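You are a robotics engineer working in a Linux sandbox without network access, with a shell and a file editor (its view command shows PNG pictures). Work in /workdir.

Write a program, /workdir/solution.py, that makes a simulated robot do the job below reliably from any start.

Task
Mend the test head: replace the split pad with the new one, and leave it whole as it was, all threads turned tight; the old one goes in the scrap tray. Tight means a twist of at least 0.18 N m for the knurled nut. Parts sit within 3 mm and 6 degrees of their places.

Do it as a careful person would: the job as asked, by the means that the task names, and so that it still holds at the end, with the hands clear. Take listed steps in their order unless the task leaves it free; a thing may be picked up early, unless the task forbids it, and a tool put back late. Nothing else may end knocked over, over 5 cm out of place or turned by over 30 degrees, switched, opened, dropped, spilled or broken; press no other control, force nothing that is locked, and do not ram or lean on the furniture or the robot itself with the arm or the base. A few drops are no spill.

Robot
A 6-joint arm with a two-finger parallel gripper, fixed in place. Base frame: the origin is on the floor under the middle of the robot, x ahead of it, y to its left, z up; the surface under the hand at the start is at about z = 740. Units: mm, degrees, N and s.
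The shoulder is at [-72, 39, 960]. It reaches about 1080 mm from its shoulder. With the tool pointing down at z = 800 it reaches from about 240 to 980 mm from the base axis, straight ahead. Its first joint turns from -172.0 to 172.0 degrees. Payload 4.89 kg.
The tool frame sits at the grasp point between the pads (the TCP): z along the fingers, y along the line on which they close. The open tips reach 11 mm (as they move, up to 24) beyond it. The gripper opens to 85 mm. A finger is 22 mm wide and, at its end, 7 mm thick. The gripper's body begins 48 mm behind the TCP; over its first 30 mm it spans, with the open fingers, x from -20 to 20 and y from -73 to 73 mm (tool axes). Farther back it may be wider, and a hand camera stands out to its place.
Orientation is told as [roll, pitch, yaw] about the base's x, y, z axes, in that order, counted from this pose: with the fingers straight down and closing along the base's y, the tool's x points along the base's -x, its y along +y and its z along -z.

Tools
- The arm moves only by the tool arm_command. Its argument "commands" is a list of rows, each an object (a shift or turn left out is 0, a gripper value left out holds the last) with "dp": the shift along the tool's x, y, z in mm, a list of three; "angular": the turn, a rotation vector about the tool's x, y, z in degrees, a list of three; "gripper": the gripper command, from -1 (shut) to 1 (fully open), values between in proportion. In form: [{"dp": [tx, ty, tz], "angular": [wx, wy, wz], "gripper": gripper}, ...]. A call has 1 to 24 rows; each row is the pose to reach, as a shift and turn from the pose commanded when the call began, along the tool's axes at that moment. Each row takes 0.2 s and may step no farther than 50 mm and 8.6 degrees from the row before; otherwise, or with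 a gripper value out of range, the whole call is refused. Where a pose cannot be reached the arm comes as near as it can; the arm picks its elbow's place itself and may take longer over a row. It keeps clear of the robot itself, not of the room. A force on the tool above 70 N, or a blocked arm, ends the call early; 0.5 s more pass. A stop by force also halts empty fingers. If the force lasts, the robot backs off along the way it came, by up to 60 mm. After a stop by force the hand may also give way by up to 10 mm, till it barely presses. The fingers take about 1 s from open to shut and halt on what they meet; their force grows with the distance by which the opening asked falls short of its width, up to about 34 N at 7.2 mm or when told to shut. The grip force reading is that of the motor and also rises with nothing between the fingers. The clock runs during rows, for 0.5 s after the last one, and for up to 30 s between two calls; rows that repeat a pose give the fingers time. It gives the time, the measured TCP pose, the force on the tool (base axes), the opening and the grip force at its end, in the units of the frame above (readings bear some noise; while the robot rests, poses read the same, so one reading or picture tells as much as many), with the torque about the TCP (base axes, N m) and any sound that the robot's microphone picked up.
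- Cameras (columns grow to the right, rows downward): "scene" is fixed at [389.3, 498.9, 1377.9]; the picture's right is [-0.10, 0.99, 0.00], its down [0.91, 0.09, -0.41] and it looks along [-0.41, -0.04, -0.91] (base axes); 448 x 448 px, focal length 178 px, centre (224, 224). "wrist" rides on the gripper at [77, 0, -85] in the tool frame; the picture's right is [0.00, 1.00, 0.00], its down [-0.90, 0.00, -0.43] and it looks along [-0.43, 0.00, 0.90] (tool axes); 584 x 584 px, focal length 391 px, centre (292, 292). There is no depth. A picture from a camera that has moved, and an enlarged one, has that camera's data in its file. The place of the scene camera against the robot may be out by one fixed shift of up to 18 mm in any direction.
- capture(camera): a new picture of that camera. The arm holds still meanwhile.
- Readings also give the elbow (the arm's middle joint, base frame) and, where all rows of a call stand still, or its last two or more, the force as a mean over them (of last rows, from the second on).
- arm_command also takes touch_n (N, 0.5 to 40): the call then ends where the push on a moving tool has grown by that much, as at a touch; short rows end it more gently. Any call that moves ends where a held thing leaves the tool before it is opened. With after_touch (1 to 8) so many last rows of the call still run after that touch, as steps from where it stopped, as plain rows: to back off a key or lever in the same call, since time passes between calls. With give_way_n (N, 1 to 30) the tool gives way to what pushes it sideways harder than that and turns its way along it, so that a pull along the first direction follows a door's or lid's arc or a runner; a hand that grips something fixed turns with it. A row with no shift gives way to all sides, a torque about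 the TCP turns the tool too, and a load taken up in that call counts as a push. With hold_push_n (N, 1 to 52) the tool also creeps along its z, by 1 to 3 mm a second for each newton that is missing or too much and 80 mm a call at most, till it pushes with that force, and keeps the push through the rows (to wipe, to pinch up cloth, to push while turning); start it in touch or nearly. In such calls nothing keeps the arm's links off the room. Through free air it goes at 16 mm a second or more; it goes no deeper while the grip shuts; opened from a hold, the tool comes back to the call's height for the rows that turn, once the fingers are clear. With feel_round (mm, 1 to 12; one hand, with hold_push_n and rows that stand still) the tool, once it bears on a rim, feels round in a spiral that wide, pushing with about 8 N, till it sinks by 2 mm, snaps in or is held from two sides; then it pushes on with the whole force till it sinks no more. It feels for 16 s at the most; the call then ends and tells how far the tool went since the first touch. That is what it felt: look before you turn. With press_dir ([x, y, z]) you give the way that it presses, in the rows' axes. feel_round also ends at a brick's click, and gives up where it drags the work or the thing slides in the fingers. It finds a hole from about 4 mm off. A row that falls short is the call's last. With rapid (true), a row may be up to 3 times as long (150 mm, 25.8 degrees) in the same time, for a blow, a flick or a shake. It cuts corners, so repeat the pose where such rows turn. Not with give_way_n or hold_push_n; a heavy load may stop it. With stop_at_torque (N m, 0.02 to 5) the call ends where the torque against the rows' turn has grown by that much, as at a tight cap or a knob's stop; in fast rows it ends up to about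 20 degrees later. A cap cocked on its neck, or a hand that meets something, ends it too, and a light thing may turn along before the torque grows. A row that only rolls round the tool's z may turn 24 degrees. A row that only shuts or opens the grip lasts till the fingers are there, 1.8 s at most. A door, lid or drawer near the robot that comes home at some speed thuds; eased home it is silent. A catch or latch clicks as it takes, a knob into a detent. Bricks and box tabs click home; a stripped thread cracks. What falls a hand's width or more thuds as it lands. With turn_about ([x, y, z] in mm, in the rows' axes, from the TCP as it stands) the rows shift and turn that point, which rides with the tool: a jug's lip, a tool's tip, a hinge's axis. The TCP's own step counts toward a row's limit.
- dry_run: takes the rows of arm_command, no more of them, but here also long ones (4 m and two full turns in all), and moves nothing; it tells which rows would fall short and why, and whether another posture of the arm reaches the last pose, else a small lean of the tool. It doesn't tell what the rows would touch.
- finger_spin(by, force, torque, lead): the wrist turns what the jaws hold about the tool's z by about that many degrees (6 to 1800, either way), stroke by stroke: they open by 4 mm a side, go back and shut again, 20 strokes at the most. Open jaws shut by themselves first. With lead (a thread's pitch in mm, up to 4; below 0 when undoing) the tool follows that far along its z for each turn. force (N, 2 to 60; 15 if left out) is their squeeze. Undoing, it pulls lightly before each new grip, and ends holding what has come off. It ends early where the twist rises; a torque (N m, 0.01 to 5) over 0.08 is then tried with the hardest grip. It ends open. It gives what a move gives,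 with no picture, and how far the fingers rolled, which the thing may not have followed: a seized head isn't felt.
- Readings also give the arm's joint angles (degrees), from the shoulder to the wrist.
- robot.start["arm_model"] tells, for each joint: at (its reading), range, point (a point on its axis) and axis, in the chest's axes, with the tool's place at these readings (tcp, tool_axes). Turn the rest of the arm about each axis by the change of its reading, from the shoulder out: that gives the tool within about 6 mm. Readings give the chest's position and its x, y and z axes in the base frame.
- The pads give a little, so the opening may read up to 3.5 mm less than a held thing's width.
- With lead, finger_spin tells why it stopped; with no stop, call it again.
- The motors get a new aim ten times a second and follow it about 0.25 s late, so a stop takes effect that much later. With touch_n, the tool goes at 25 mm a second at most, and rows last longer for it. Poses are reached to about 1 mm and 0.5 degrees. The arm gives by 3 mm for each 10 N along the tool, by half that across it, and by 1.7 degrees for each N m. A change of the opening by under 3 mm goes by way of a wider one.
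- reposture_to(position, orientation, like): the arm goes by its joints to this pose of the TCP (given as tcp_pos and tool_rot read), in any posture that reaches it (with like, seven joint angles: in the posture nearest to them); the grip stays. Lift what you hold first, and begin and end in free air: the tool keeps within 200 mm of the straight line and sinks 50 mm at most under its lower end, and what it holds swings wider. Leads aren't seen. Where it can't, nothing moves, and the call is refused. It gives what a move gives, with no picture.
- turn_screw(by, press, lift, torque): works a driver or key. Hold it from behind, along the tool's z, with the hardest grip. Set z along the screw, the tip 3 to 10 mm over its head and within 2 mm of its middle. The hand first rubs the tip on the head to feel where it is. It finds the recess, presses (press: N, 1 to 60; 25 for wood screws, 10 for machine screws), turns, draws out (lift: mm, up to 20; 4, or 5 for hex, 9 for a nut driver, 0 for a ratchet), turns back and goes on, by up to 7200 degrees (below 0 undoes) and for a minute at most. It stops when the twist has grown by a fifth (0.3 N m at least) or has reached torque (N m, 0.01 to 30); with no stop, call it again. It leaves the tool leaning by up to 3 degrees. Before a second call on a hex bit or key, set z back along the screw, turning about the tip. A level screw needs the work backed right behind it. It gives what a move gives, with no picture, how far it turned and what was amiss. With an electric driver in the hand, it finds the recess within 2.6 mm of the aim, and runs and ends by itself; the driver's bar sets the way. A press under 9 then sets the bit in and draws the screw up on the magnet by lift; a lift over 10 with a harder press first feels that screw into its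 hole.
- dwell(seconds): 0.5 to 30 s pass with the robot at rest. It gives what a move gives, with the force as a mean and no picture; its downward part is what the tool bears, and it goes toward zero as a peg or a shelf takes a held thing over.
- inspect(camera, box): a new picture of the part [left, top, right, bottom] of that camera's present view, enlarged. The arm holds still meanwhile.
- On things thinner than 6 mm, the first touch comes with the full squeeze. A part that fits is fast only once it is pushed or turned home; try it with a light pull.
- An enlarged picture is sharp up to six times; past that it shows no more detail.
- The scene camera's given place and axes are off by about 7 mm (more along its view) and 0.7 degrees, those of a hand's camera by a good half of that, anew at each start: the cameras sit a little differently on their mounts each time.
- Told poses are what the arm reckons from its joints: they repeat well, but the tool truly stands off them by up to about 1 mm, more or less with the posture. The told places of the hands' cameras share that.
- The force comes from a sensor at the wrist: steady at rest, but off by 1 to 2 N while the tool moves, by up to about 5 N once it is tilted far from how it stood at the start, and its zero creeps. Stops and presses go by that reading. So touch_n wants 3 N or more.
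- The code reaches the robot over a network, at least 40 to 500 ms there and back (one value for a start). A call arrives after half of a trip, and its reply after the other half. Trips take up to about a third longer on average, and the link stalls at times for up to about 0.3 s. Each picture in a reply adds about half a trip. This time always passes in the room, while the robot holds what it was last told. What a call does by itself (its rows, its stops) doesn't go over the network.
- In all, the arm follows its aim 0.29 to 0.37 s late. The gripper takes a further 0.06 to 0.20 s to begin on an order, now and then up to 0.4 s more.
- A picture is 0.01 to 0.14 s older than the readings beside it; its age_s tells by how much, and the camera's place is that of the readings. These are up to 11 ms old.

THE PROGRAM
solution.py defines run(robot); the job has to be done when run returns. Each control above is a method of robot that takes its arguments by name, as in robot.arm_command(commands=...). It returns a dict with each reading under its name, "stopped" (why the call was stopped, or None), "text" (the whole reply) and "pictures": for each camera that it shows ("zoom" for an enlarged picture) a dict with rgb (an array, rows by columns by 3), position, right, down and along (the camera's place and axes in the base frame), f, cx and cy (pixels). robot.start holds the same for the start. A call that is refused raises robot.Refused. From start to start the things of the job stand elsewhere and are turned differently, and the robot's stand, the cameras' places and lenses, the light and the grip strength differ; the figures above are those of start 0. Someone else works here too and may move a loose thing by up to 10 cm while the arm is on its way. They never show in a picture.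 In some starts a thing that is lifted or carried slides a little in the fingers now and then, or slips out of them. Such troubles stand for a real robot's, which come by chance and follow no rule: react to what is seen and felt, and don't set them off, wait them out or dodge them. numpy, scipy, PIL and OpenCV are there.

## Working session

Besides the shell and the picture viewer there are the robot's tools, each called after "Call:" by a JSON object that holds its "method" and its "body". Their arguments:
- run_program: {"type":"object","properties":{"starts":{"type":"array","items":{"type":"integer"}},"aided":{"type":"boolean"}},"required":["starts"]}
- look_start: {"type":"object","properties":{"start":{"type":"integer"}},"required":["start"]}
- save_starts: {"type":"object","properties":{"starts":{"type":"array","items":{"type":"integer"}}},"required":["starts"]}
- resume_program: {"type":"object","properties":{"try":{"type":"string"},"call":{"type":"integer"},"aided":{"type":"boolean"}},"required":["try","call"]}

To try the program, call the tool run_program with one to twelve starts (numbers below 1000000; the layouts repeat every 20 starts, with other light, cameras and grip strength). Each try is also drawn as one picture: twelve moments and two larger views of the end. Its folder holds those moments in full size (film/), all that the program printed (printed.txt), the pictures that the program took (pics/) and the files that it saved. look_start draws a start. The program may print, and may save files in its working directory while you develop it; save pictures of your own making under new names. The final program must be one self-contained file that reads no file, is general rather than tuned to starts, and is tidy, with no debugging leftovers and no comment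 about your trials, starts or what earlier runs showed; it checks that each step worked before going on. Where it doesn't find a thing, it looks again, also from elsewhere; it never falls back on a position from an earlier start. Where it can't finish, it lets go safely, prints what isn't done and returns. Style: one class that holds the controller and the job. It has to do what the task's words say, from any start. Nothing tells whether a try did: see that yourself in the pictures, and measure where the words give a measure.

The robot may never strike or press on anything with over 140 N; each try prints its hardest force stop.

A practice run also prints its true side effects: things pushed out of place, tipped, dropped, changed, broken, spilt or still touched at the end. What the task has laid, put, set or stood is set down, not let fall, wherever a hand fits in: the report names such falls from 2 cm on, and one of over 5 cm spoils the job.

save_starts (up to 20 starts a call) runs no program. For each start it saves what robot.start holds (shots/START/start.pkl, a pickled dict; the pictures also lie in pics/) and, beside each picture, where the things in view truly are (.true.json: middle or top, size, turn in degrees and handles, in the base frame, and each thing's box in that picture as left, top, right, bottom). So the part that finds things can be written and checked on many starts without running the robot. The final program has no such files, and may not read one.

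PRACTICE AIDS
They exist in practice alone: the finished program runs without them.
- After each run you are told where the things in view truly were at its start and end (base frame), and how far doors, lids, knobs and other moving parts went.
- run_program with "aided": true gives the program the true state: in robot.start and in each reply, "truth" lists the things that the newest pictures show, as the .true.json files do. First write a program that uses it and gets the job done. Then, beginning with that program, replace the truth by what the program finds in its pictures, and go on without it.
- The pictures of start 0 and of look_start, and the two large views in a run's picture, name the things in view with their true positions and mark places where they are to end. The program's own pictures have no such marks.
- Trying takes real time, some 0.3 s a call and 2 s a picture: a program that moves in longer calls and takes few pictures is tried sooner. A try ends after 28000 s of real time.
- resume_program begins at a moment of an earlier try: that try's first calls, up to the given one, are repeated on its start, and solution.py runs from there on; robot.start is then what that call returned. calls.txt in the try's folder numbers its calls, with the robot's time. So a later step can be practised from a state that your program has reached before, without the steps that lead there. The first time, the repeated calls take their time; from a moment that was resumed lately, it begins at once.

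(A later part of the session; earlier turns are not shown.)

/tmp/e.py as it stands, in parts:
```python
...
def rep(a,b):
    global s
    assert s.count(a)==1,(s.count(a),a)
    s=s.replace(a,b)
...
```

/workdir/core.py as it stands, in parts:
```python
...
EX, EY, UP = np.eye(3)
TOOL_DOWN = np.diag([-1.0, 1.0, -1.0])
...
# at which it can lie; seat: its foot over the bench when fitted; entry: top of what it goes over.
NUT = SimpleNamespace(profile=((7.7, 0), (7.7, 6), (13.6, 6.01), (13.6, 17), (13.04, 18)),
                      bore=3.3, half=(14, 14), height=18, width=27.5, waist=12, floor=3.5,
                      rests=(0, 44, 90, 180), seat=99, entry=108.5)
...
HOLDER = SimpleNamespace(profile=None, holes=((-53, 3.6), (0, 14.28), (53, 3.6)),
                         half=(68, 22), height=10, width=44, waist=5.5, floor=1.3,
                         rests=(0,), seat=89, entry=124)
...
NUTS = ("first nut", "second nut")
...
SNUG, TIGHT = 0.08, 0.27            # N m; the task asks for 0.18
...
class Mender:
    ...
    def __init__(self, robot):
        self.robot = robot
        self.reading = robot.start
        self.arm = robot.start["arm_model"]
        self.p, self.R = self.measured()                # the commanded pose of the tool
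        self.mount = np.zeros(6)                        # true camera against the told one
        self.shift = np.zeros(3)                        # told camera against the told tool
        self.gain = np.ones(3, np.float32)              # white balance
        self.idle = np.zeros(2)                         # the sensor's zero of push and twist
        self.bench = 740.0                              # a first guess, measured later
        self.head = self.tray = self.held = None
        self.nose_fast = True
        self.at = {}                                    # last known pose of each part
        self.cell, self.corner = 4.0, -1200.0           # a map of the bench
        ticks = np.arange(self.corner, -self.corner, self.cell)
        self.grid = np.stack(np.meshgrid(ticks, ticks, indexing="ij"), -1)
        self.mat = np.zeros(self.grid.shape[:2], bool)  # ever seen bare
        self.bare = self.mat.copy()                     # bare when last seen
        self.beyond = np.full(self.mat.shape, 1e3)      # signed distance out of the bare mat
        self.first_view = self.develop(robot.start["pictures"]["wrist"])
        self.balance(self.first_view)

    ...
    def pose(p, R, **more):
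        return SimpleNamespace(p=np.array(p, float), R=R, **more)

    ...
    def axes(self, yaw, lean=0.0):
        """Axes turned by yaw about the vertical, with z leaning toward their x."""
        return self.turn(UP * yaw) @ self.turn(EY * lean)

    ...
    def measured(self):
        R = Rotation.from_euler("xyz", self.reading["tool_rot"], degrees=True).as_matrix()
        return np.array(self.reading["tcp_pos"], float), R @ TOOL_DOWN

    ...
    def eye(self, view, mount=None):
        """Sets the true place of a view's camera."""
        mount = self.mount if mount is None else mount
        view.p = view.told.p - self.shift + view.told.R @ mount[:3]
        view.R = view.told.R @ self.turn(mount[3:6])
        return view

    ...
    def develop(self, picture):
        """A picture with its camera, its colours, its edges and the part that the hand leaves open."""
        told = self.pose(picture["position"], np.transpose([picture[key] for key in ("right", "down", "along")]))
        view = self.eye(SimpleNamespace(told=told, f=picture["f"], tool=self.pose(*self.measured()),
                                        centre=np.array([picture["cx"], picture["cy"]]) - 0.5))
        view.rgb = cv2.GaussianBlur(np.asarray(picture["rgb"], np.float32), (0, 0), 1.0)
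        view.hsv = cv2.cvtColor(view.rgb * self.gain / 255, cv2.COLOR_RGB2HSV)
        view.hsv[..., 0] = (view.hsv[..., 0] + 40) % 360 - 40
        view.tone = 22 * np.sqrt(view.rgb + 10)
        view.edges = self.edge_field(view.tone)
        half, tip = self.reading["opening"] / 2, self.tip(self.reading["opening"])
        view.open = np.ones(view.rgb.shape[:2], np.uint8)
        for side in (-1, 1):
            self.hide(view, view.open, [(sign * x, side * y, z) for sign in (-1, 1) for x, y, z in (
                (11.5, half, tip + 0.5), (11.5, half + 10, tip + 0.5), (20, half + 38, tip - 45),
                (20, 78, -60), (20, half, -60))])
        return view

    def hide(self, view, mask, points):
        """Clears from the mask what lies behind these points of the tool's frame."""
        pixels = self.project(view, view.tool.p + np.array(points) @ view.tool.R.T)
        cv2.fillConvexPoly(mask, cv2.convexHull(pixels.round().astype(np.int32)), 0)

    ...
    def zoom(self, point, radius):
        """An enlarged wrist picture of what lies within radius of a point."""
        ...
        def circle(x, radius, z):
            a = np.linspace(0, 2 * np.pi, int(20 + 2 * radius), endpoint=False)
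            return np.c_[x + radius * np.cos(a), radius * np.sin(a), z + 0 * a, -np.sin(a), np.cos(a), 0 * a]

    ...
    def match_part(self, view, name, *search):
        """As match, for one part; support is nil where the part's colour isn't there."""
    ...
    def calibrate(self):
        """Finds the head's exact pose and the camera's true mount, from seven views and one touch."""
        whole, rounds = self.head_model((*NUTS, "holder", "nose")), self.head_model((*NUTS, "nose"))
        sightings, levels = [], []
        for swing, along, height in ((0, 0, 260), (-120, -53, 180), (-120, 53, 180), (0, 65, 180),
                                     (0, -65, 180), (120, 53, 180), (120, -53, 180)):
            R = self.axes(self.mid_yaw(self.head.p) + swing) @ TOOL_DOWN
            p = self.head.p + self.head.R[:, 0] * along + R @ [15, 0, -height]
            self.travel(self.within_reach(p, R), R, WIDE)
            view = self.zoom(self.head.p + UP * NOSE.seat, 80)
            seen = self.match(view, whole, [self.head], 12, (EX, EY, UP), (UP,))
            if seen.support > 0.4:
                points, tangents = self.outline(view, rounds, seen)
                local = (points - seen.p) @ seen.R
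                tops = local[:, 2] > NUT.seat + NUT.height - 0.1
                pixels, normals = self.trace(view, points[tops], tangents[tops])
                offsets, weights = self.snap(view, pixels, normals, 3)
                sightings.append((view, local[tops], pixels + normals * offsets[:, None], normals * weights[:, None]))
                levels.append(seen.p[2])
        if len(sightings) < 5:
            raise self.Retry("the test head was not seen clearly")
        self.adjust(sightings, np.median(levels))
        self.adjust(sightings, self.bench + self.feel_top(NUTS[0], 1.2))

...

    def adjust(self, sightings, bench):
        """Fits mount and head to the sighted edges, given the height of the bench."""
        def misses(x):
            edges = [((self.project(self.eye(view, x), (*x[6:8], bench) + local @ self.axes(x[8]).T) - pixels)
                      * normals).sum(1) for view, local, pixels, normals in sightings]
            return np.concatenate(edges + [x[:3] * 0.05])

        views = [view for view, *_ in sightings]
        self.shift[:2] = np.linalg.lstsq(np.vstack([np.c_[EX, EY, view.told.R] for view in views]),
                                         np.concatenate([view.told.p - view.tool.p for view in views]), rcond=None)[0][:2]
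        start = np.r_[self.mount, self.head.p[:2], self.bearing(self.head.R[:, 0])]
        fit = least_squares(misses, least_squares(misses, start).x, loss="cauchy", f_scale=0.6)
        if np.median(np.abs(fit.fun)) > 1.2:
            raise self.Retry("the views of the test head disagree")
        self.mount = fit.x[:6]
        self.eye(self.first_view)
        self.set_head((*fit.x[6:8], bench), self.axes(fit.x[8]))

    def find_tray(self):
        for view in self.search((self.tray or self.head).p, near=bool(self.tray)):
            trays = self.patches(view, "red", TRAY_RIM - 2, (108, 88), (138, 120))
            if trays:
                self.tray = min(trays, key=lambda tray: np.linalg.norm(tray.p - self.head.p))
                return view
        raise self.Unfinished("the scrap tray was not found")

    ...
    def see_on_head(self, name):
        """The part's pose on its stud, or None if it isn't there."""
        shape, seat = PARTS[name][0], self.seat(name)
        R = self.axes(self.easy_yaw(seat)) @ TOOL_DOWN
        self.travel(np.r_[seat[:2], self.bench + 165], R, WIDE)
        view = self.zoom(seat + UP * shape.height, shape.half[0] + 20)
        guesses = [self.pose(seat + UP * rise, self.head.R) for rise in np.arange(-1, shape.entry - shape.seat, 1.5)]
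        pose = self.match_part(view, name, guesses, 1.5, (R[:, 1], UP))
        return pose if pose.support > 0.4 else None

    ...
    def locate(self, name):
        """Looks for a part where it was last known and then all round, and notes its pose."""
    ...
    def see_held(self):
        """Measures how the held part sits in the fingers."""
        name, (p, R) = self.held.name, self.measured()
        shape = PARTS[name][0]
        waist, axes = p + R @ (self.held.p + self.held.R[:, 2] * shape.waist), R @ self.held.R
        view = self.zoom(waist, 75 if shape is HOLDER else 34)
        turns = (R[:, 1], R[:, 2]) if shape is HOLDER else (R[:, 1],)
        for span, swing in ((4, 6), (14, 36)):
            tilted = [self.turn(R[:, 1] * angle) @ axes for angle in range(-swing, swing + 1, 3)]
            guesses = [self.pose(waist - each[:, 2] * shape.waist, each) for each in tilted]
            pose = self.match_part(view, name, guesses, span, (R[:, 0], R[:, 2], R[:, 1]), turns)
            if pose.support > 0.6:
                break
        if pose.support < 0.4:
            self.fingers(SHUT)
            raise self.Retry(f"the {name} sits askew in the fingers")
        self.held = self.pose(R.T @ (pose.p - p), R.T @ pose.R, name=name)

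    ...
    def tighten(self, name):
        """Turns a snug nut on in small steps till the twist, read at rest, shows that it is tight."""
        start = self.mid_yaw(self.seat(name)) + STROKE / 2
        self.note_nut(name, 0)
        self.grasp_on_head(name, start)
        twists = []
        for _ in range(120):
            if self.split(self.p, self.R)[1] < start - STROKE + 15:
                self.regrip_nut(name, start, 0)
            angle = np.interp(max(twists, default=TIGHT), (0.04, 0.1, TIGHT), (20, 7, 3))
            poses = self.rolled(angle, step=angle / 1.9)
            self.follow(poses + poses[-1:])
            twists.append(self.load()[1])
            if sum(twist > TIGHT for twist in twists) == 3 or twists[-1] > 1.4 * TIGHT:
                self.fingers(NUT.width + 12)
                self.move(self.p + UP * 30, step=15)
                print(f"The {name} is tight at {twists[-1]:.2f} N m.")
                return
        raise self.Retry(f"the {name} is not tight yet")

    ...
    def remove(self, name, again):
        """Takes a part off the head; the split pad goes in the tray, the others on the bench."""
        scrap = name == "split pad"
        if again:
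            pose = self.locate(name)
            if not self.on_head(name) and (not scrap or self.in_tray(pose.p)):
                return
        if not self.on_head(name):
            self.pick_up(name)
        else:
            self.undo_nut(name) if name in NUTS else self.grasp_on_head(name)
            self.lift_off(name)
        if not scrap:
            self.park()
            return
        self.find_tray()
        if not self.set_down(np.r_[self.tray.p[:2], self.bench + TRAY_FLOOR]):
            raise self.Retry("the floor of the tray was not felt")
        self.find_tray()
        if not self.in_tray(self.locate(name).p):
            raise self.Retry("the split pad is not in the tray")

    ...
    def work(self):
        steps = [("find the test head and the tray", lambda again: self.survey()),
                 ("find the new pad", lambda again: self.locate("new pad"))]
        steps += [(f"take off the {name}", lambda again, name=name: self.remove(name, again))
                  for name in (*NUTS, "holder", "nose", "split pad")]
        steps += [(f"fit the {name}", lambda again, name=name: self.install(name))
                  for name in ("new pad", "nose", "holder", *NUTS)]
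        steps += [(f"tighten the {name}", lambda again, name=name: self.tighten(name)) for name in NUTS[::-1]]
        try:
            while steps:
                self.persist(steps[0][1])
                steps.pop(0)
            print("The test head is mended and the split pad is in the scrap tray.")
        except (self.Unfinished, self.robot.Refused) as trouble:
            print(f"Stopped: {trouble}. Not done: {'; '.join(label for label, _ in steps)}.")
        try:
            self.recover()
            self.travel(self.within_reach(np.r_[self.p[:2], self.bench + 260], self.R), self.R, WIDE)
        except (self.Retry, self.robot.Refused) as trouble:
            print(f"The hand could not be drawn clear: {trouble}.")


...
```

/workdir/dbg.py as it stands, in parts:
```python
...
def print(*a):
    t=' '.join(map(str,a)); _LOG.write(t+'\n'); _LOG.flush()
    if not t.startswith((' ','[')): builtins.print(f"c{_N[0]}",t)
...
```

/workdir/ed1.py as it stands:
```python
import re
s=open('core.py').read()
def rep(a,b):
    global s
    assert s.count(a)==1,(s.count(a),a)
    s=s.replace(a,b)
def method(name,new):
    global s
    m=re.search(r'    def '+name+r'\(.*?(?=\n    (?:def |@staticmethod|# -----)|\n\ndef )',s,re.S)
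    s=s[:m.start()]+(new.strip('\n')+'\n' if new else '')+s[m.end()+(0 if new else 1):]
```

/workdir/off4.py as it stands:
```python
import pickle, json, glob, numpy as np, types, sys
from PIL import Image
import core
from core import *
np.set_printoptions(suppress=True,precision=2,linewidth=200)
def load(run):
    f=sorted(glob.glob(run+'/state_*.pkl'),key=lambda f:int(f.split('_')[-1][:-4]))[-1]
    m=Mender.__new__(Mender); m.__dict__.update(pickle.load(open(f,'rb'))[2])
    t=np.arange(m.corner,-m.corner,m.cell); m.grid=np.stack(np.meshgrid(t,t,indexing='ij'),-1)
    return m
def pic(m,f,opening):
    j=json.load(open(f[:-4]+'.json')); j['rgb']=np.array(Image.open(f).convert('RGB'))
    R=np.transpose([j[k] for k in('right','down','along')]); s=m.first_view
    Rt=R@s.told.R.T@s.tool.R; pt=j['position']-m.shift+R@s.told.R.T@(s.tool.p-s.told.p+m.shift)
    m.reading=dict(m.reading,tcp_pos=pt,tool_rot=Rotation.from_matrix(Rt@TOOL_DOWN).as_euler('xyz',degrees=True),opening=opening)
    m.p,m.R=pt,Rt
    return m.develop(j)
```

```bash
cd /workdir && cat > off5.py <<'EOF'
from off4 import *
vs=[]
for s in (0,1,2,10,11,15):
    run=f'runs/018_start{s}'; m=load(run)
    fs=sorted(glob.glob(run+'/pics/*zoom.png'))
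    for f in fs[-3:-1]: vs.append((m,pic(m,f,27.3)))
for prof in (((7.7,0),(7.7,6),(13.6,6.01),(13.6,17),(13.04,18)),
             ((7.7,0),(7.7,6),(13.04,6.01),(13.6,7),(13.6,17),(13.04,18)),
             ((7.7,0),(7.7,6),(13.0,6.01),(13.6,7),(13.6,17),(13.0,18)),
             ((7.7,0),(7.7,6),(13.5,6.01),(13.5,17),(13.0,18)),
             ((7.7,0),(7.7,6),(13.7,6.01),(13.7,17),(13.0,18)),
             ((7.7,0),(7.7,6),(13.4,6.01),(13.4,17),(13.0,18)),):
    NUT.profile=prof; out=[]
    for m,v in vs:
        p,R=v.tool.p,v.tool.R
        q=m.match_part(v,'first nut',[m.pose(p+R@[-1,0,27],R@TOOL_DOWN)],3,(R[:,0],R[:,2],R[:,1]),(R[:,1],))
        h=R.T@q.R[:,2]
        out.append([*(R.T@(q.p-p)),np.degrees(np.arctan2(-h[0],-h[2])),q.support])
    print(np.mean(out,0),np.std(out,0))
EOF
python3 off5.py
```

```text
[-1.34  0.04 27.46 -1.12  0.88] [0.71 0.28 0.38 0.32 0.01]
[-0.13  0.04 26.43 -0.04  0.92] [0.62 0.28 0.38 0.24 0.01]
[-0.02  0.04 26.26 -0.13  0.92] [0.63 0.28 0.39 0.25 0.01]
[-0.98  0.05 27.08 -0.99  0.88] [0.65 0.27 0.44 0.3  0.01]
[-1.89  0.04 27.87 -1.79  0.87] [0.8  0.29 0.42 0.4  0.01]
[-0.64  0.05 26.79 -0.69  0.89] [0.56 0.27 0.45 0.21 0.01]
```

```bash
cd /workdir && cat ed1.py - > /tmp/e.py <<'EOF'
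rep('(13.6, 6.01), (13.6, 17)','(13.04, 6.01), (13.6, 7), (13.6, 17)')
rep('''        self.gain = np.ones(3''','''        self.grip = None                                # the tool in the told camera's frame
        self.gain = np.ones(3''')
rep('''        view = self.eye(SimpleNamespace(told=told, f=picture["f"], tool=self.pose(*self.measured()),
''','''        tool = self.pose(*self.measured())
        if self.grip:
            tool = self.pose(told.p - self.shift + told.R @ self.grip.p, told.R @ self.grip.R)
        view = self.eye(SimpleNamespace(told=told, f=picture["f"], tool=tool,
''')
rep('''        views = [view for view, *_ in sightings]
        self.shift[:2] = np.linalg.lstsq(np.vstack([np.c_[EX, EY, view.told.R] for view in views]),
                                         np.concatenate([view.told.p - view.tool.p for view in views]), rcond=None)[0][:2]
''','')
rep('''        self.adjust(sightings, np.median(levels))
''','''        self.relate([view for view, *_ in sightings])
        self.adjust(sightings, np.median(levels))
''')
rep('''    def adjust(self, sightings, bench):''','''    def relate(self, views):
        """Finds how the told camera stands to the told tool: a rigid link and a shift in the base frame."""
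        links = np.vstack([np.c_[EX, EY, -view.told.R] for view in views])
        fit = np.linalg.lstsq(links, np.concatenate([view.told.p - view.tool.p for view in views]), rcond=None)[0]
        self.shift = np.r_[fit[:2], 0]
        turns = Rotation.from_matrix([view.told.R.T @ view.tool.R for view in views])
        self.grip = self.pose(fit[2:], turns.mean().as_matrix())

    def adjust(self, sightings, bench):''')
rep('self.held = self.pose(R.T @ (pose.p - p), R.T @ pose.R, name=name)','self.held = self.pose(view.tool.R.T @ (pose.p - view.tool.p), view.tool.R.T @ pose.R, name=name)')
rep('''        guesses = [self.pose(seat + UP * rise, self.head.R) for rise in np.arange(-1''','''        if shape is HOLDER:                             # the pad and the nose stand in its middle hole
            column = [self.axes(yaw)[:, 0] * 15 + UP * z for yaw in range(0, 360, 45) for z in (0, 30)]
            self.hide(view, view.open, (seat + column - view.tool.p) @ view.tool.R)
        guesses = [self.pose(seat + UP * rise, self.head.R) for rise in np.arange(-1''')
rep('(0.04, 0.1, TIGHT), (20, 7, 3))','(0.04, 0.09, 0.15), (20, 7, 3))')
rep('''lambda again, name=name: self.tighten(name)) for name in NUTS[::-1]]
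''','''lambda again, name=name: self.tighten(name)) for name in (NUTS[1], *NUTS)]
        steps += [("check the scrap tray", lambda again: self.remove("split pad", True))]
''')
rep('''        if again:
            pose = self.locate(name)''','''        if again:
            if scrap:
                self.find_tray()
            pose = self.locate(name)''')
open('core.py','w').write(s)
EOF
python3 /tmp/e.py && cat core.py dbg.py > solution.py; python3 -c "import core"
```

```text
(no output)
```

Call:
{"method": "run_program", "body": {"starts": [3,4,5,6,7,8,9,12,13,14,16,17], "aided": true}}

```text
start 3: the program ran to its end; ended at 700 s after 330 calls; force stops 0; side effects: none; picture: runs/019_start3/film.png
truly, at the start (base frame, mm): new pad middle [465.0, 478.0, 752.0], turned -133.0 degrees; pad holder middle [278.0, 535.0, 834.0], turned 0.0 degrees; centring nose middle [278.0, 535.0, 855.0], turned 0.0 degrees; knurled nut middle [225.0, 535.0, 848.0], turned 0.0 degrees; knurled nut middle [331.0, 535.0, 848.0], turned 0.0 degrees; split pad middle [278.0, 535.0, 832.0], turned 0.0 degrees; scrap top [498.0, 595.0, 744.0], turned 0.0 degrees
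truly, at the end (base frame, mm): new pad middle [278.0, 535.0, 832.0], turned -121.0 degrees; pad holder middle [277.0, 534.0, 834.0], turned 0.0 degrees; centring nose middle [278.0, 535.0, 855.0], turned 0.0 degrees; knurled nut middle [225.0, 535.0, 847.0], turned 150.0 degrees; knurled nut middle [331.0, 535.0, 848.0], turned 152.0 degrees; split pad middle [499.0, 595.0, 756.0], turned 0.0 degrees; scrap top [498.0, 595.0, 744.0], turned 0.0 degrees; scrap tray middle [498.0, 595.0, 753.0], turned 0.0 degrees; leaflet middle [339.0, 874.0, 873.0], turned -3.0 degrees
c142 Trying again: the nose slipped out of the fingers.
c293 The second nut is tight at 0.48 N m.
c312 The first nut is tight at 0.31 N m.
c323 The second nut is tight at 0.39 N m.
c328 The test head is mended and the split pad is in the scrap tray.

start 4: the program ran to its end; ended at 700 s after 321 calls; force stops 0; side effects: none; picture: runs/019_start4/film.png
truly, at the start (base frame, mm): new pad middle [302.0, 495.0, 752.0], turned 90.0 degrees; pad holder middle [328.0, 635.0, 834.0], turned 0.0 degrees; centring nose middle [328.0, 635.0, 855.0], turned 0.0 degrees; knurled nut middle [275.0, 635.0, 848.0], turned 0.0 degrees; knurled nut middle [381.0, 635.0, 848.0], turned 0.0 degrees; split pad middle [328.0, 635.0, 832.0], turned 0.0 degrees; scrap top [522.0, 570.0, 744.0], turned 71.0 degrees
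truly, at the end (base frame, mm): new pad middle [328.0, 634.0, 832.0], turned 90.0 degrees; pad holder middle [327.0, 634.0, 834.0], turned 0.0 degrees; centring nose middle [328.0, 635.0, 855.0], turned 0.0 degrees; knurled nut middle [275.0, 635.0, 847.0], turned 149.0 degrees; knurled nut middle [381.0, 635.0, 848.0], turned 144.0 degrees; split pad middle [522.0, 570.0, 756.0], turned 0.0 degrees; scrap top [522.0, 570.0, 744.0], turned 71.0 degrees; scrap tray middle [522.0, 570.0, 753.0], turned 71.0 degrees; leaflet middle [440.0, 882.0, 873.0], turned -16.0 degrees
c282 The second nut is tight at 0.34 N m.
c308 The first nut is tight at 0.30 N m.
c314 The second nut is tight at 0.58 N m.
c319 The test head is mended and the split pad is in the scrap tray.

start 5: the program ran to its end; ended at 703 s after 314 calls; force stops 0; side effects: none; picture: runs/019_start5/film.png
truly, at the start (base frame, mm): backing ring middle [328.0, 635.0, 816.0], turned 0.0 degrees; new pad middle [470.0, 524.0, 752.0], turned -93.0 degrees; pad holder middle [328.0, 635.0, 834.0], turned 0.0 degrees; centring nose middle [328.0, 635.0, 855.0], turned 0.0 degrees; knurled nut middle [275.0, 635.0, 848.0], turned 0.0 degrees; knurled nut middle [381.0, 635.0, 848.0], turned 0.0 degrees; split pad middle [328.0, 635.0, 832.0], turned 0.0 degrees; scrap top [479.0, 669.0, 744.0], turned 82.0 degrees; scrap tray middle [479.0, 669.0, 753.0], turned 82.0 degrees
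truly, at the end (base frame, mm): new pad middle [328.0, 635.0, 832.0], turned -93.0 degrees; pad holder middle [327.0, 634.0, 834.0], turned 0.0 degrees; centring nose middle [328.0, 635.0, 855.0], turned 0.0 degrees; knurled nut middle [275.0, 635.0, 847.0], turned 138.0 degrees; knurled nut middle [381.0, 635.0, 848.0], turned -138.0 degrees; split pad middle [478.0, 669.0, 756.0], turned 0.0 degrees; scrap top [479.0, 669.0, 744.0], turned 82.0 degrees; scrap tray middle [479.0, 669.0, 753.0], turned 82.0 degrees; leaflet middle [460.0, 1000.0, 873.0], turned 2.0 degrees
c269 The second nut is tight at 0.40 N m.
c299 The first nut is tight at 0.31 N m.
c307 The second nut is tight at 0.41 N m.
c312 The test head is mended and the split pad is in the scrap tray.

start 6: the program ran to its end; ended at 499 s after 239 calls; force stops 0; side effects: none; picture: runs/019_start6/film.png
truly, at the start (base frame, mm): backing ring middle [278.0, 735.0, 816.0], turned 0.0 degrees; new pad middle [461.0, 695.0, 752.0], turned 50.0 degrees; pad holder middle [278.0, 735.0, 834.0], turned 0.0 degrees; scrap top [498.0, 795.0, 744.0], turned 0.0 degrees
truly, at the end (base frame, mm): backing ring middle [278.0, 735.0, 816.0], turned 0.0 degrees; pad holder middle [92.0, 616.0, 745.0], turned 0.0 degrees; centring nose middle [119.0, 704.0, 749.0], turned 0.0 degrees; knurled nut middle [232.0, 592.0, 749.0], turned -89.0 degrees; knurled nut middle [324.0, 591.0, 749.0], turned -91.0 degrees; split pad middle [272.0, 512.0, 752.0], turned 0.0 degrees; scrap top [498.0, 795.0, 744.0], turned 0.0 degrees; scrap tray middle [498.0, 795.0, 753.0], turned 0.0 degrees
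c106 Trying again: the hand has no room there.
c124 Trying again: the hand has no room there.
c142 Trying again: the hand has no room there.
c160 Trying again: the hand has no room there.
c178 Trying again: the hand has no room there.
c196 Trying again: the hand has no room there.
c214 Trying again: the hand has no room there.
c232 Trying again: the hand has no room there.
c232 Stopped: a step failed too often. Not done: take off the split pad; fit the new pad; fit the nose; fit the holder; fit the first nut; fit the second nut; tighten the second nut; tighten the first nut; tighten the second nut; check the scrap tray.

start 7: the program ran to its end; ended at 518 s after 239 calls; force stops 0; side effects: none; picture: runs/019_start7/film.png
truly, at the start (base frame, mm): backing ring middle [328.0, 735.0, 816.0], turned 0.0 degrees; new pad middle [362.0, 539.0, 752.0], turned -152.0 degrees; pad holder middle [328.0, 735.0, 834.0], turned 0.0 degrees; centring nose middle [328.0, 735.0, 855.0], turned 0.0 degrees; knurled nut middle [275.0, 735.0, 848.0], turned 0.0 degrees; knurled nut middle [381.0, 735.0, 848.0], turned 0.0 degrees; split pad middle [328.0, 735.0, 832.0], turned 0.0 degrees; scrap top [548.0, 795.0, 744.0], turned 0.0 degrees
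truly, at the end (base frame, mm): new pad middle [362.0, 539.0, 752.0], turned -152.0 degrees; pad holder middle [92.0, 744.0, 745.0], turned 0.0 degrees; centring nose middle [416.0, 616.0, 749.0], turned 0.0 degrees; split pad middle [496.0, 652.0, 752.0], turned -8.0 degrees; scrap top [548.0, 795.0, 744.0], turned 0.0 degrees; scrap tray middle [548.0, 795.0, 753.0], turned 0.0 degrees; leaflet middle [251.0, 947.0, 873.0], turned -5.0 degrees
c106 Trying again: the hand has no room there.
c124 Trying again: the hand has no room there.
c142 Trying again: the hand has no room there.
c160 Trying again: the hand has no room there.
c178 Trying again: the hand has no room there.
c196 Trying again: the hand has no room there.
c214 Trying again: the hand has no room there.
c232 Trying again: the hand has no room there.
c232 Stopped: a step failed too often. Not done: take off the split pad; fit the new pad; fit the nose; fit the holder; fit the first nut; fit the second nut; tighten the second nut; tighten the first nut; tighten the second nut; check the scrap tray.

start 8: the program ran to its end; ended at 494 s after 227 calls; force stops 0; side effects: none; picture: runs/019_start8/film.png
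truly, at the start (base frame, mm): backing ring middle [378.0, 685.0, 816.0], turned 0.0 degrees; new pad middle [253.0, 791.0, 752.0], turned -2.0 degrees; pad holder middle [378.0, 685.0, 834.0], turned 0.0 degrees; centring nose middle [378.0, 685.0, 855.0], turned 0.0 degrees; knurled nut middle [325.0, 685.0, 848.0], turned 0.0 degrees; split pad middle [378.0, 685.0, 832.0], turned 0.0 degrees
truly, at the end (base frame, mm): backing ring middle [378.0, 685.0, 816.0], turned 0.0 degrees; pad holder middle [120.0, 729.0, 745.0], turned 0.0 degrees; centring nose middle [452.0, 556.0, 749.0], turned 0.0 degrees; knurled nut middle [309.0, 552.0, 749.0], turned -91.0 degrees; knurled nut middle [224.0, 629.0, 749.0], turned -91.0 degrees; split pad middle [224.0, 544.0, 752.0], turned 11.0 degrees
c104 Trying again: the hand has no room there.
c122 Trying again: the hand has no room there.
c140 Trying again: the hand has no room there.
c158 Trying again: the hand has no room there.
c176 Trying again: the hand has no room there.
c189 Trying again: the split pad is no longer where it was seen.
c202 Trying again: the hand has no room there.
c220 Trying again: the hand has no room there.
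c220 Stopped: a step failed too often. Not done: take off the split pad; fit the new pad; fit the nose; fit the holder; fit the first nut; fit the second nut; tighten the second nut; tighten the first nut; tighten the second nut; check the scrap tray.

start 9: the program ran to its end; ended at 676 s after 313 calls; force stops 0; side effects: none; picture: runs/019_start9/film.png
truly, at the start (base frame, mm): new pad middle [446.0, 554.0, 752.0], turned -120.0 degrees; pad holder middle [328.0, 685.0, 834.0], turned 0.0 degrees; centring nose middle [328.0, 685.0, 855.0], turned 0.0 degrees; knurled nut middle [275.0, 685.0, 848.0], turned 0.0 degrees; knurled nut middle [381.0, 685.0, 848.0], turned 0.0 degrees; split pad middle [328.0, 685.0, 832.0], turned 0.0 degrees; scrap top [567.0, 607.0, 744.0], turned 167.0 degrees
truly, at the end (base frame, mm): new pad middle [328.0, 685.0, 832.0], turned -120.0 degrees; pad holder middle [327.0, 684.0, 834.0], turned 0.0 degrees; centring nose middle [328.0, 685.0, 855.0], turned 0.0 degrees; knurled nut middle [275.0, 685.0, 847.0], turned 142.0 degrees; knurled nut middle [381.0, 685.0, 848.0], turned -153.0 degrees; split pad middle [567.0, 608.0, 756.0], turned 0.0 degrees; scrap top [567.0, 607.0, 744.0], turned 167.0 degrees; scrap tray middle [567.0, 607.0, 753.0], turned 167.0 degrees
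c271 The second nut is tight at 0.39 N m.
c300 The first nut is tight at 0.35 N m.
c306 The second nut is tight at 0.55 N m.
c311 The test head is mended and the split pad is in the scrap tray.

start 12: the program ran to its end; ended at 808 s after 318 calls; force stops 0; side effects: none; picture: runs/019_start12/film.png
truly, at the start (base frame, mm): new pad middle [267.0, 797.0, 752.0], turned 172.0 degrees; pad holder middle [228.0, 685.0, 834.0], turned 0.0 degrees; centring nose middle [228.0, 685.0, 855.0], turned 0.0 degrees; knurled nut middle [175.0, 685.0, 848.0], turned 0.0 degrees; knurled nut middle [281.0, 685.0, 848.0], turned 0.0 degrees; split pad middle [228.0, 685.0, 832.0], turned 0.0 degrees; scrap top [391.0, 724.0, 744.0], turned -8.0 degrees
truly, at the end (base frame, mm): new pad middle [228.0, 685.0, 832.0], turned -167.0 degrees; pad holder middle [228.0, 684.0, 834.0], turned -1.0 degrees; centring nose middle [228.0, 685.0, 855.0], turned 0.0 degrees; knurled nut middle [175.0, 685.0, 847.0], turned 136.0 degrees; knurled nut middle [281.0, 685.0, 848.0], turned 154.0 degrees; split pad middle [391.0, 724.0, 756.0], turned 0.0 degrees; scrap top [391.0, 724.0, 744.0], turned -8.0 degrees; scrap tray middle [391.0, 724.0, 753.0], turned -8.0 degrees; leaflet middle [289.0, 1033.0, 873.0], turned -1.0 degrees
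c157 Trying again: the holder is no longer where it was seen.
c285 The second nut is tight at 0.36 N m.
c305 The first nut is tight at 0.29 N m.
c311 The second nut is tight at 0.45 N m.
c316 The test head is mended and the split pad is in the scrap tray.

start 13: the program ran to its end; ended at 702 s after 329 calls; force stops 0; side effects: none; picture: runs/019_start13/film.png
truly, at the start (base frame, mm): new pad middle [456.0, 621.0, 752.0], turned 61.0 degrees; pad holder middle [278.0, 685.0, 834.0], turned 0.0 degrees; centring nose middle [278.0, 685.0, 855.0], turned 0.0 degrees; knurled nut middle [225.0, 685.0, 848.0], turned 0.0 degrees; knurled nut middle [331.0, 685.0, 848.0], turned 0.0 degrees; split pad middle [278.0, 685.0, 832.0], turned 0.0 degrees; scrap top [498.0, 745.0, 744.0], turned 0.0 degrees
truly, at the end (base frame, mm): new pad middle [278.0, 685.0, 832.0], turned 77.0 degrees; pad holder middle [277.0, 684.0, 834.0], turned 0.0 degrees; centring nose middle [278.0, 685.0, 855.0], turned 0.0 degrees; knurled nut middle [225.0, 685.0, 847.0], turned 146.0 degrees; knurled nut middle [331.0, 685.0, 848.0], turned -155.0 degrees; split pad middle [498.0, 745.0, 756.0], turned -15.0 degrees; scrap top [498.0, 745.0, 744.0], turned 0.0 degrees; scrap tray middle [498.0, 745.0, 753.0], turned 0.0 degrees; leaflet middle [352.0, 970.0, 873.0], turned -1.0 degrees
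c159 Trying again: the holder is no longer where it was seen.
c295 The second nut is tight at 0.49 N m.
c315 The first nut is tight at 0.31 N m.
c322 The second nut is tight at 0.43 N m.
c327 The test head is mended and the split pad is in the scrap tray.

start 14: the program ran to its end; ended at 700 s after 339 calls; force stops 0; side effects: none; picture: runs/019_start14/film.png
truly, at the start (base frame, mm): backing ring middle [328.0, 685.0, 816.0], turned 0.0 degrees; new pad middle [367.0, 527.0, 752.0], turned -126.0 degrees; pad holder middle [328.0, 685.0, 834.0], turned 0.0 degrees; centring nose middle [328.0, 685.0, 855.0], turned 0.0 degrees; knurled nut middle [275.0, 685.0, 848.0], turned 0.0 degrees; knurled nut middle [381.0, 685.0, 848.0], turned 0.0 degrees; split pad middle [328.0, 685.0, 832.0], turned 0.0 degrees; scrap top [538.0, 706.0, 744.0], turned 85.0 degrees
truly, at the end (base frame, mm): new pad middle [328.0, 684.0, 832.0], turned -126.0 degrees; pad holder middle [327.0, 684.0, 834.0], turned -1.0 degrees; centring nose middle [328.0, 685.0, 855.0], turned 37.0 degrees; knurled nut middle [275.0, 685.0, 847.0], turned 142.0 degrees; knurled nut middle [381.0, 685.0, 848.0], turned -139.0 degrees; split pad middle [539.0, 706.0, 756.0], turned 0.0 degrees; scrap top [538.0, 706.0, 744.0], turned 85.0 degrees; scrap tray middle [538.0, 706.0, 753.0], turned 85.0 degrees; leaflet middle [305.0, 991.0, 873.0], turned -20.0 degrees
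c139 Trying again: the nose is no longer where it was seen.
c292 The second nut is tight at 0.47 N m.
c321 The first nut is tight at 0.28 N m.
c332 The second nut is tight at 0.52 N m.
c337 The test head is mended and the split pad is in the scrap tray.

start 16: the program ran to its end; ended at 271 s after 84 calls; force stops 0; side effects: th holder is still touched; picture: runs/019_start16/film.png
truly, at the start (base frame, mm): backing ring middle [328.0, 685.0, 816.0], turned 0.0 degrees; new pad middle [418.0, 556.0, 752.0], turned -123.0 degrees; pad holder middle [328.0, 685.0, 834.0], turned 0.0 degrees; centring nose middle [328.0, 685.0, 855.0], turned 0.0 degrees; knurled nut middle [275.0, 685.0, 848.0], turned 0.0 degrees; knurled nut middle [381.0, 685.0, 848.0], turned 0.0 degrees; split pad middle [328.0, 685.0, 832.0], turned 0.0 degrees; scrap top [484.0, 704.0, 744.0], turned 74.0 degrees
truly, at the end (base frame, mm): new pad middle [418.0, 556.0, 752.0], turned -123.0 degrees; pad holder middle [328.0, 685.0, 875.0], turned 0.0 degrees; centring nose middle [328.0, 685.0, 855.0], turned 0.0 degrees; knurled nut middle [191.0, 588.0, 749.0], turned -90.0 degrees; knurled nut middle [164.0, 668.0, 749.0], turned -112.0 degrees; scrap tray middle [484.0, 704.0, 753.0], turned 74.0 degrees; leaflet middle [348.0, 904.0, 873.0], turned 4.0 degrees
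c84 Trying again: no free place was found on the bench.
c84 Trying again: no free place was found on the bench.
c84 Trying again: no free place was found on the bench.
c84 Trying again: no free place was found on the bench.
c84 Trying again: no free place was found on the bench.
c84 Trying again: no free place was found on the bench.
c84 Trying again: no free place was found on the bench.
c84 Trying again: no free place was found on the bench.
c84 Stopped: a step failed too often. Not done: take off the holder; take off the nose; take off the split pad; fit the new pad; fit the nose; fit the holder; fit the first nut; fit the second nut; tighten the second nut; tighten the first nut; tighten the second nut; check the scrap tray.
c84 The hand could not be drawn clear: no free place was found on the bench.

start 17: the program ran to its end; ended at 756 s after 327 calls; force stops 0; side effects: none; picture: runs/019_start17/film.png
truly, at the start (base frame, mm): new pad middle [383.0, 404.0, 752.0], turned 73.0 degrees; pad holder middle [278.0, 585.0, 834.0], turned 0.0 degrees; centring nose middle [278.0, 585.0, 855.0], turned 0.0 degrees; knurled nut middle [225.0, 585.0, 848.0], turned 0.0 degrees; knurled nut middle [331.0, 585.0, 848.0], turned 0.0 degrees; split pad middle [278.0, 585.0, 832.0], turned 0.0 degrees; scrap top [448.0, 628.0, 744.0], turned -83.0 degrees; scrap tray middle [448.0, 628.0, 753.0], turned -83.0 degrees; leaflet middle [284.0, 891.0, 873.0], turned -6.0 degrees
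truly, at the end (base frame, mm): new pad middle [278.0, 585.0, 832.0], turned 74.0 degrees; pad holder middle [277.0, 585.0, 834.0], turned -1.0 degrees; centring nose middle [278.0, 585.0, 855.0], turned 0.0 degrees; knurled nut middle [225.0, 585.0, 847.0], turned 140.0 degrees; knurled nut middle [331.0, 585.0, 848.0], turned -169.0 degrees; split pad middle [448.0, 628.0, 756.0], turned 0.0 degrees; scrap top [448.0, 628.0, 744.0], turned -83.0 degrees; scrap tray middle [448.0, 628.0, 753.0], turned -83.0 degrees; leaflet middle [284.0, 891.0, 873.0], turned -6.0 degrees
c281 The second nut is tight at 0.41 N m.
c311 The first nut is tight at 0.30 N m.
c320 The second nut is tight at 0.47 N m.
c325 The test head is mended and the split pad is in the scrap tray.
```

```bash
cd /workdir && grep -h "find_tray" runs/019_start8/log.txt | head -2; sed -n '/install nose/,/install holder/p' runs/019_start3/log.txt | cut -c1-330; cat > off6.py <<'EOF'
from off4 import *
ims=[]
for s in sys.argv[1:]:
    m=load(f'runs/{s}')
    im=np.dstack([m.bare*120+m.mat*100,m.mat*200,(m.beyond>0)*150]).astype(np.uint8)
    for q in [m.head,m.tray,*m.at.values()]:
        i,j=((q.p[:2]-m.corner)/m.cell).astype(int); cv2.circle(im,(j,i),3,(255,0,255),-1)
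    ims.append(cv2.resize(im[220:540,300:620],(400,400)))
    f=sorted(glob.glob(f'runs/{s}/pics/*wrist.png'))
    for g in f[:3]: ims.append(cv2.resize(cv2.imread(g),(400,400)))
    print(m.gain)
cv2.imwrite('a.png',np.vstack([np.hstack(ims[i:i+4]) for i in range(0,len(ims),4)]))
EOF
python3 off6.py 019_start16 019_start7 019_start8
```

```text
  [7 c5] find_tray -> . <[596.18 737.35 742.58] yaw-180.5 tilt0.0 s-1.00>[124.85 102.75]
  [295 c104] find_tray -> . <[597.51 744.87 740.1 ] yaw-180.1 tilt0.0 s-1.00>[121.52 100.28]
[323 c132] == install nose
  [325 c135] see_lying nose [346.32 664.15 739.6 ] -> <[347.67 663.98 739.6 ] yaw0.0 tilt0.0 s0.81> 
  [333 c141] see_held -> None [ 0.23  0.04 25.14] lean 0.2 s0.87
      c142 {} [288.3, 554.6, 895.9] [0.4, -0.1, -14.8] F[-0.7, -0.6, 0.6] Tz0.0 op0.0 in row 9: the held thing left the tool; th heard: thud
Trying again: the nose slipped out of the fingers.
   TRUTH new pad [278.0, 535.0, 832.0] y-121.0 t0 | pad hold [213.0, 689.0, 745.0] y0.0 t0 | centring [347.0, 655.0, 749.0] y0.0 t0 | knurled  [136.0, 450.0, 749.0] y-89.0 t0 | knurled  [112.0, 533.0, 749.0] y-104.0 t0 | split pa [499.0, 595.0, 756.0] y0.0 t0
[336 c142] == recover
[338 c143] == install nose
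  [340 c145] see_on_head nose -> None 
  [342 c148] see_lying nose [343.79 652.49 739.6 ] -> <[346.6  654.58 739.6 ] yaw0.0 tilt0.0 s0.80> 
  [350 c154] see_held -> None [ 0.43  0.07 25.27] lean 0.1 s0.87
  [353 c156] see_held -> None [ 0.54  0.06 25.13] lean 0.1 s0.85
      c159 {'touch_n': 5} [277.6, 534.6, 871.0] [-0.1, 0.0, -14.9] F[-0.2, -0.2, -2.0] Tz-0.02 op20.5 in row 9: the force on the tool changed by heard: snap
  [363 c164] see_on_head nose -> <[277.52 534.36 845.11] yaw0.1 tilt0.0 s0.85> [-0.01 -0.05 -0.49]
[363 c164] == install holder
[0.95 1.   1.02]
[0.98 1.   0.98]
[1.   1.   0.99]
```

View /workdir/a.png

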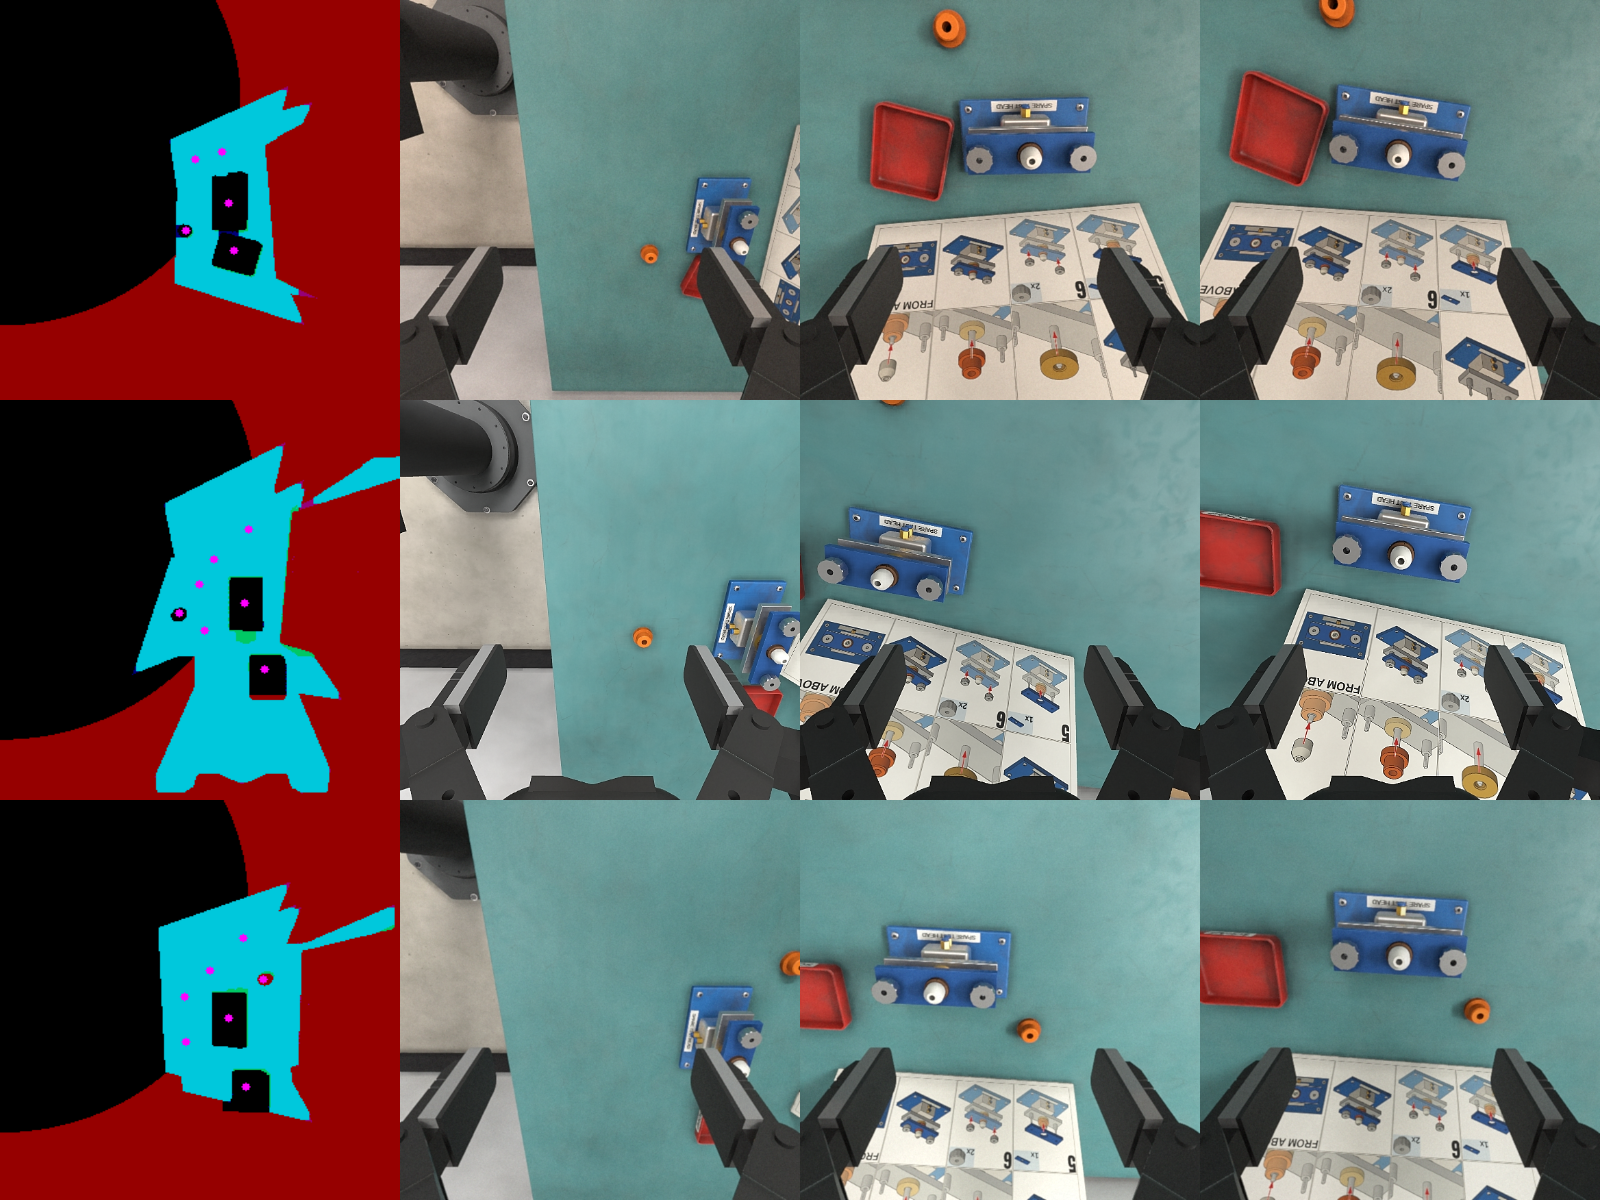

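```bash
cd /workdir && cat > held.sh <<'EOF'
for d in "$@"; do echo -n "$d: "; grep -h "see_held" $d/log.txt | sed -E 's/.*None \[ *([-0-9.]+) +([-0-9.]+) +([-0-9.]+) *\] lean ([-0-9.]+) s([0-9.]+)/\1 \3 \4/' | awk '{printf "(%.1f %.1f %.0f) ",$1,$2,$3}'; echo; done
EOF
bash held.sh runs/019_start{3,4,5,9,12,13,14,17}; grep -h -B1 "set_down" runs/019_start*/log.txt | grep touch_n | sed -E 's/.*\} \[[-0-9.]+, [-0-9.]+, ([0-9.]+)\].*op([0-9]+).*/\2:\1/' | sort | tr '\n' ' '; grep -h "adjust" runs/019_start*/log.txt | awk 'NR%2==0' | cut -c20-150; python3 - <<'EOF'
import pickle
for s in range(20):
    d=pickle.load(open(f'/workdir/shots/{s}/start.pkl','rb')); print(d['chest position'],d['arm_model']['point'][0],end='; ')
EOF
```

```text
runs/019_start3: (2.0 35.9 7) (2.1 35.8 7) (0.2 25.1 0) (0.4 25.3 0) (0.5 25.1 0) (-0.4 23.3 -0) (-0.3 23.3 -0) (-0.2 26.2 -0) (-0.1 26.1 -0) (0.9 26.0 -0) (0.8 25.9 -0) 
runs/019_start4: (-0.2 34.7 -0) (-0.1 34.7 -0) (0.5 25.4 0) (0.8 24.7 -0) (0.1 23.6 -0) (-0.0 24.0 -0) (-0.3 26.7 -0) (-0.2 26.7 -0) (-0.0 26.5 -0) (0.1 26.3 -0) 
runs/019_start5: (1.8 36.3 7) (1.8 36.2 7) (0.5 25.0 0) (0.9 24.1 -0) (-0.6 23.5 0) (-0.7 23.7 0) (-0.0 26.9 -0) (-0.1 27.0 -0) (0.5 26.5 0) (0.4 26.5 0) 
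runs/019_start9: (0.2 34.8 -0) (0.1 34.8 -0) (0.9 24.8 0) (0.9 24.9 1) (-0.2 23.2 -0) (-0.2 23.2 -0) (0.3 26.5 0) (0.4 26.4 0) (-0.1 26.2 0) (0.0 26.1 0) 
runs/019_start12: (1.2 35.9 6) (1.1 36.4 7) (0.4 25.0 0) (0.4 25.0 0) (-0.1 23.8 -0) (-0.2 23.8 -0) (-0.5 26.6 -0) (-0.6 26.7 -0) (0.1 26.8 0) (0.1 26.6 -0) 
runs/019_start13: (-2.4 35.4 -7) (-2.4 35.4 -7) (-0.2 25.6 0) (-0.1 25.5 0) (-1.3 23.1 -0) (-1.3 23.2 -0) (0.1 26.9 0) (0.0 26.9 -0) (-0.7 26.3 -0) (-0.6 26.2 -0) 
runs/019_start14: (0.1 34.5 -0) (0.1 34.5 -0) (0.3 25.6 0) (0.3 25.6 1) (-0.1 23.6 -0) (-0.2 23.8 -0) (-0.3 26.3 -0) (-0.4 26.4 -0) (-0.4 26.1 -0) (-0.4 26.1 -0) 
runs/019_start17: (0.4 34.7 -0) (0.5 34.7 -0) (0.4 24.8 -0) (0.5 24.7 -0) (-0.7 23.6 -0) (-0.7 23.7 -0) (0.1 25.7 0) (-0.0 25.8 0) (0.2 26.4 -0) (0.1 26.4 -0) 
20:764.8 20:765.2 20:765.5 20:765.8 20:766.0 20:766.3 20:766.4 20:766.5 20:766.5 20:766.9 20:766.9 25:776.9 26:764.4 26:764.9 26:766.9 26:774.0 26:774.3 26:774.4 26:774.7 26:774.7 26:774.7 26:774.8 26:774.9 26:775.1 26:775.1 26:775.1 26:775.4 26:775.4 26:775.5 26:775.6 26:775.6 26:775.6 26:775.6 26:775.8 26:775.8 26:775.9 26:776.1 26:776.4 26:777.3 26:777.6 26:778.1 26:778.3 26:778.3 26:778.8 26:779.1 27:766.3 27:766.3 27:766.4 27:766.5 27:766.6 27:766.6 27:766.8 27:766.9 27:766.9 27:766.9 27:766.9 27:766.9 27:766.9 27:767.1 27:767.1 27:767.3 27:767.4 27:767.4 27:767.5 27:768.4 28:766.9 43:762.7 43:763.1 44:762.2 44:762.3 44:762.5 44:762.6 44:763.5 44:763.7 44:763.7 44:763.8 44:764.2  739.80 -> None [-1.79  4.27  1.   -0.41 -0.27  0.24] [-1.51 -1.23  0.  ] <[228.57 684.89 739.8 ] yaw0.0 tilt0.0 s-1.00>
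 740.40 -> None [-3.94 -3.74  2.25  0.15 -0.51 -0.41] [1.6  1.14 0.  ] <[278.07 685.13 740.4 ] yaw-0.0 tilt0.0 s-1.00>
 740.60 -> None [ 1.43 -5.13  0.32 -0.3  -0.24  0.35] [ 0.44 -1.38  0.  ] <[328.22 685.01 740.6 ] yaw0.0 tilt0.0 s-1.00>
 740.50 -> None [ 0.33  1.09  2.8   0.01 -0.17 -0.24] [-2.   -0.77  0.  ] <[328.63 684.92 740.5 ] yaw-0.0 tilt0.0 s-1.00>
 739.60 -> None [-0.33 -1.93  2.35  0.25  0.23 -0.1 ] [-1.12 -1.09  0.  ] <[278.37 584.77 739.6 ] yaw0.1 tilt0.0 s-1.00>
 739.60 -> None [-2.87  1.73  3.34 -0.41 -0.35  0.16] [1.37 0.43 0.  ] <[277.53 534.41 739.6 ] yaw0.1 tilt0.0 s-1.00>
 740.70 -> None [-3.92  1.88 -3.54 -0.01  0.13  0.38] [-1.67 -0.26  0.  ] <[328.23 634.52 740.7 ] yaw0.1 tilt0.0 s-1.00>
 739.80 -> None [-2.4   1.6   2.95  0.09  0.17 -0.05] [1.75 0.39 0.  ] <[327.64 634.7  739.8 ] yaw0.1 tilt0.0 s-1.00>
 741.30 -> None [-0.1   5.05 -6.65 -0.08 -0.11 -0.29] [ 0.44 -1.41  0.  ] <[277.94 734.8  741.3 ] yaw0.0 tilt0.0 s-1.00>
 740.90 -> None [ 0.87 -0.02 -7.9  -0.14  0.47 -0.42] [ 1.05 -0.96  0.  ] <[328.37 735.03 740.9 ] yaw-0.0 tilt0.0 s-1.00>
 740.10 -> None [ 1.72  0.9   3.32 -0.12  0.38 -0.42] [-0.83 -1.66  0.  ] <[377.89 684.8  740.1 ] yaw0.1 tilt0.0 s-1.00>
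 740.20 -> None [-3.39  2.31  3.7   0.54  0.07  0.13] [-1.77  1.14  0.  ] <[328.52 685.32 740.2 ] yaw-0.0 tilt0.0 s-1.00>
[0.1, -0.0, 960.1] [60.0, 0.0, 0.0]; [0.1, 0.1, 960.0] [60.0, 0.0, 0.0]; [-0.1, -0.1, 960.0] [60.0, 0.0, 0.0]; [0.0, -0.1, 959.9] [60.0, 0.0, 0.0]; [0.0, 0.0, 960.2] [60.0, 0.0, 0.0]; [0.0, 0.1, 959.9] [60.0, 0.0, 0.0]; [0.0, 0.2, 960.0] [60.0, 0.0, 0.0]; [0.0, 0.0, 959.9] [60.0, 0.0, 0.0]; [-0.0, 0.1, 960.1] [60.0, 0.0, 0.0]; [0.1, 0.1, 960.0] [60.0, 0.0, 0.0]; [-0.0, -0.1, 960.0] [60.0, 0.0, 0.0]; [-0.2, -0.1, 959.9] [60.0, 0.0, 0.0]; [-0.0, -0.1, 959.9] [60.0, 0.0, 0.0]; [-0.0, -0.1, 960.0] [60.0, 0.0, 0.0]; [-0.1, 0.2, 959.9] [60.0, 0.0, 0.0]; [-0.0, 0.1, 960.2] [60.0, 0.0, 0.0]; [-0.1, -0.1, 960.1] [60.0, 0.0, 0.0]; [-0.1, 0.2, 960.0] [60.0, 0.0, 0.0]; [-0.1, -0.0, 960.0] [60.0, 0.0, 0.0]; [-0.1, -0.1, 960.1] [60.0, 0.0, 0.0]; 
```

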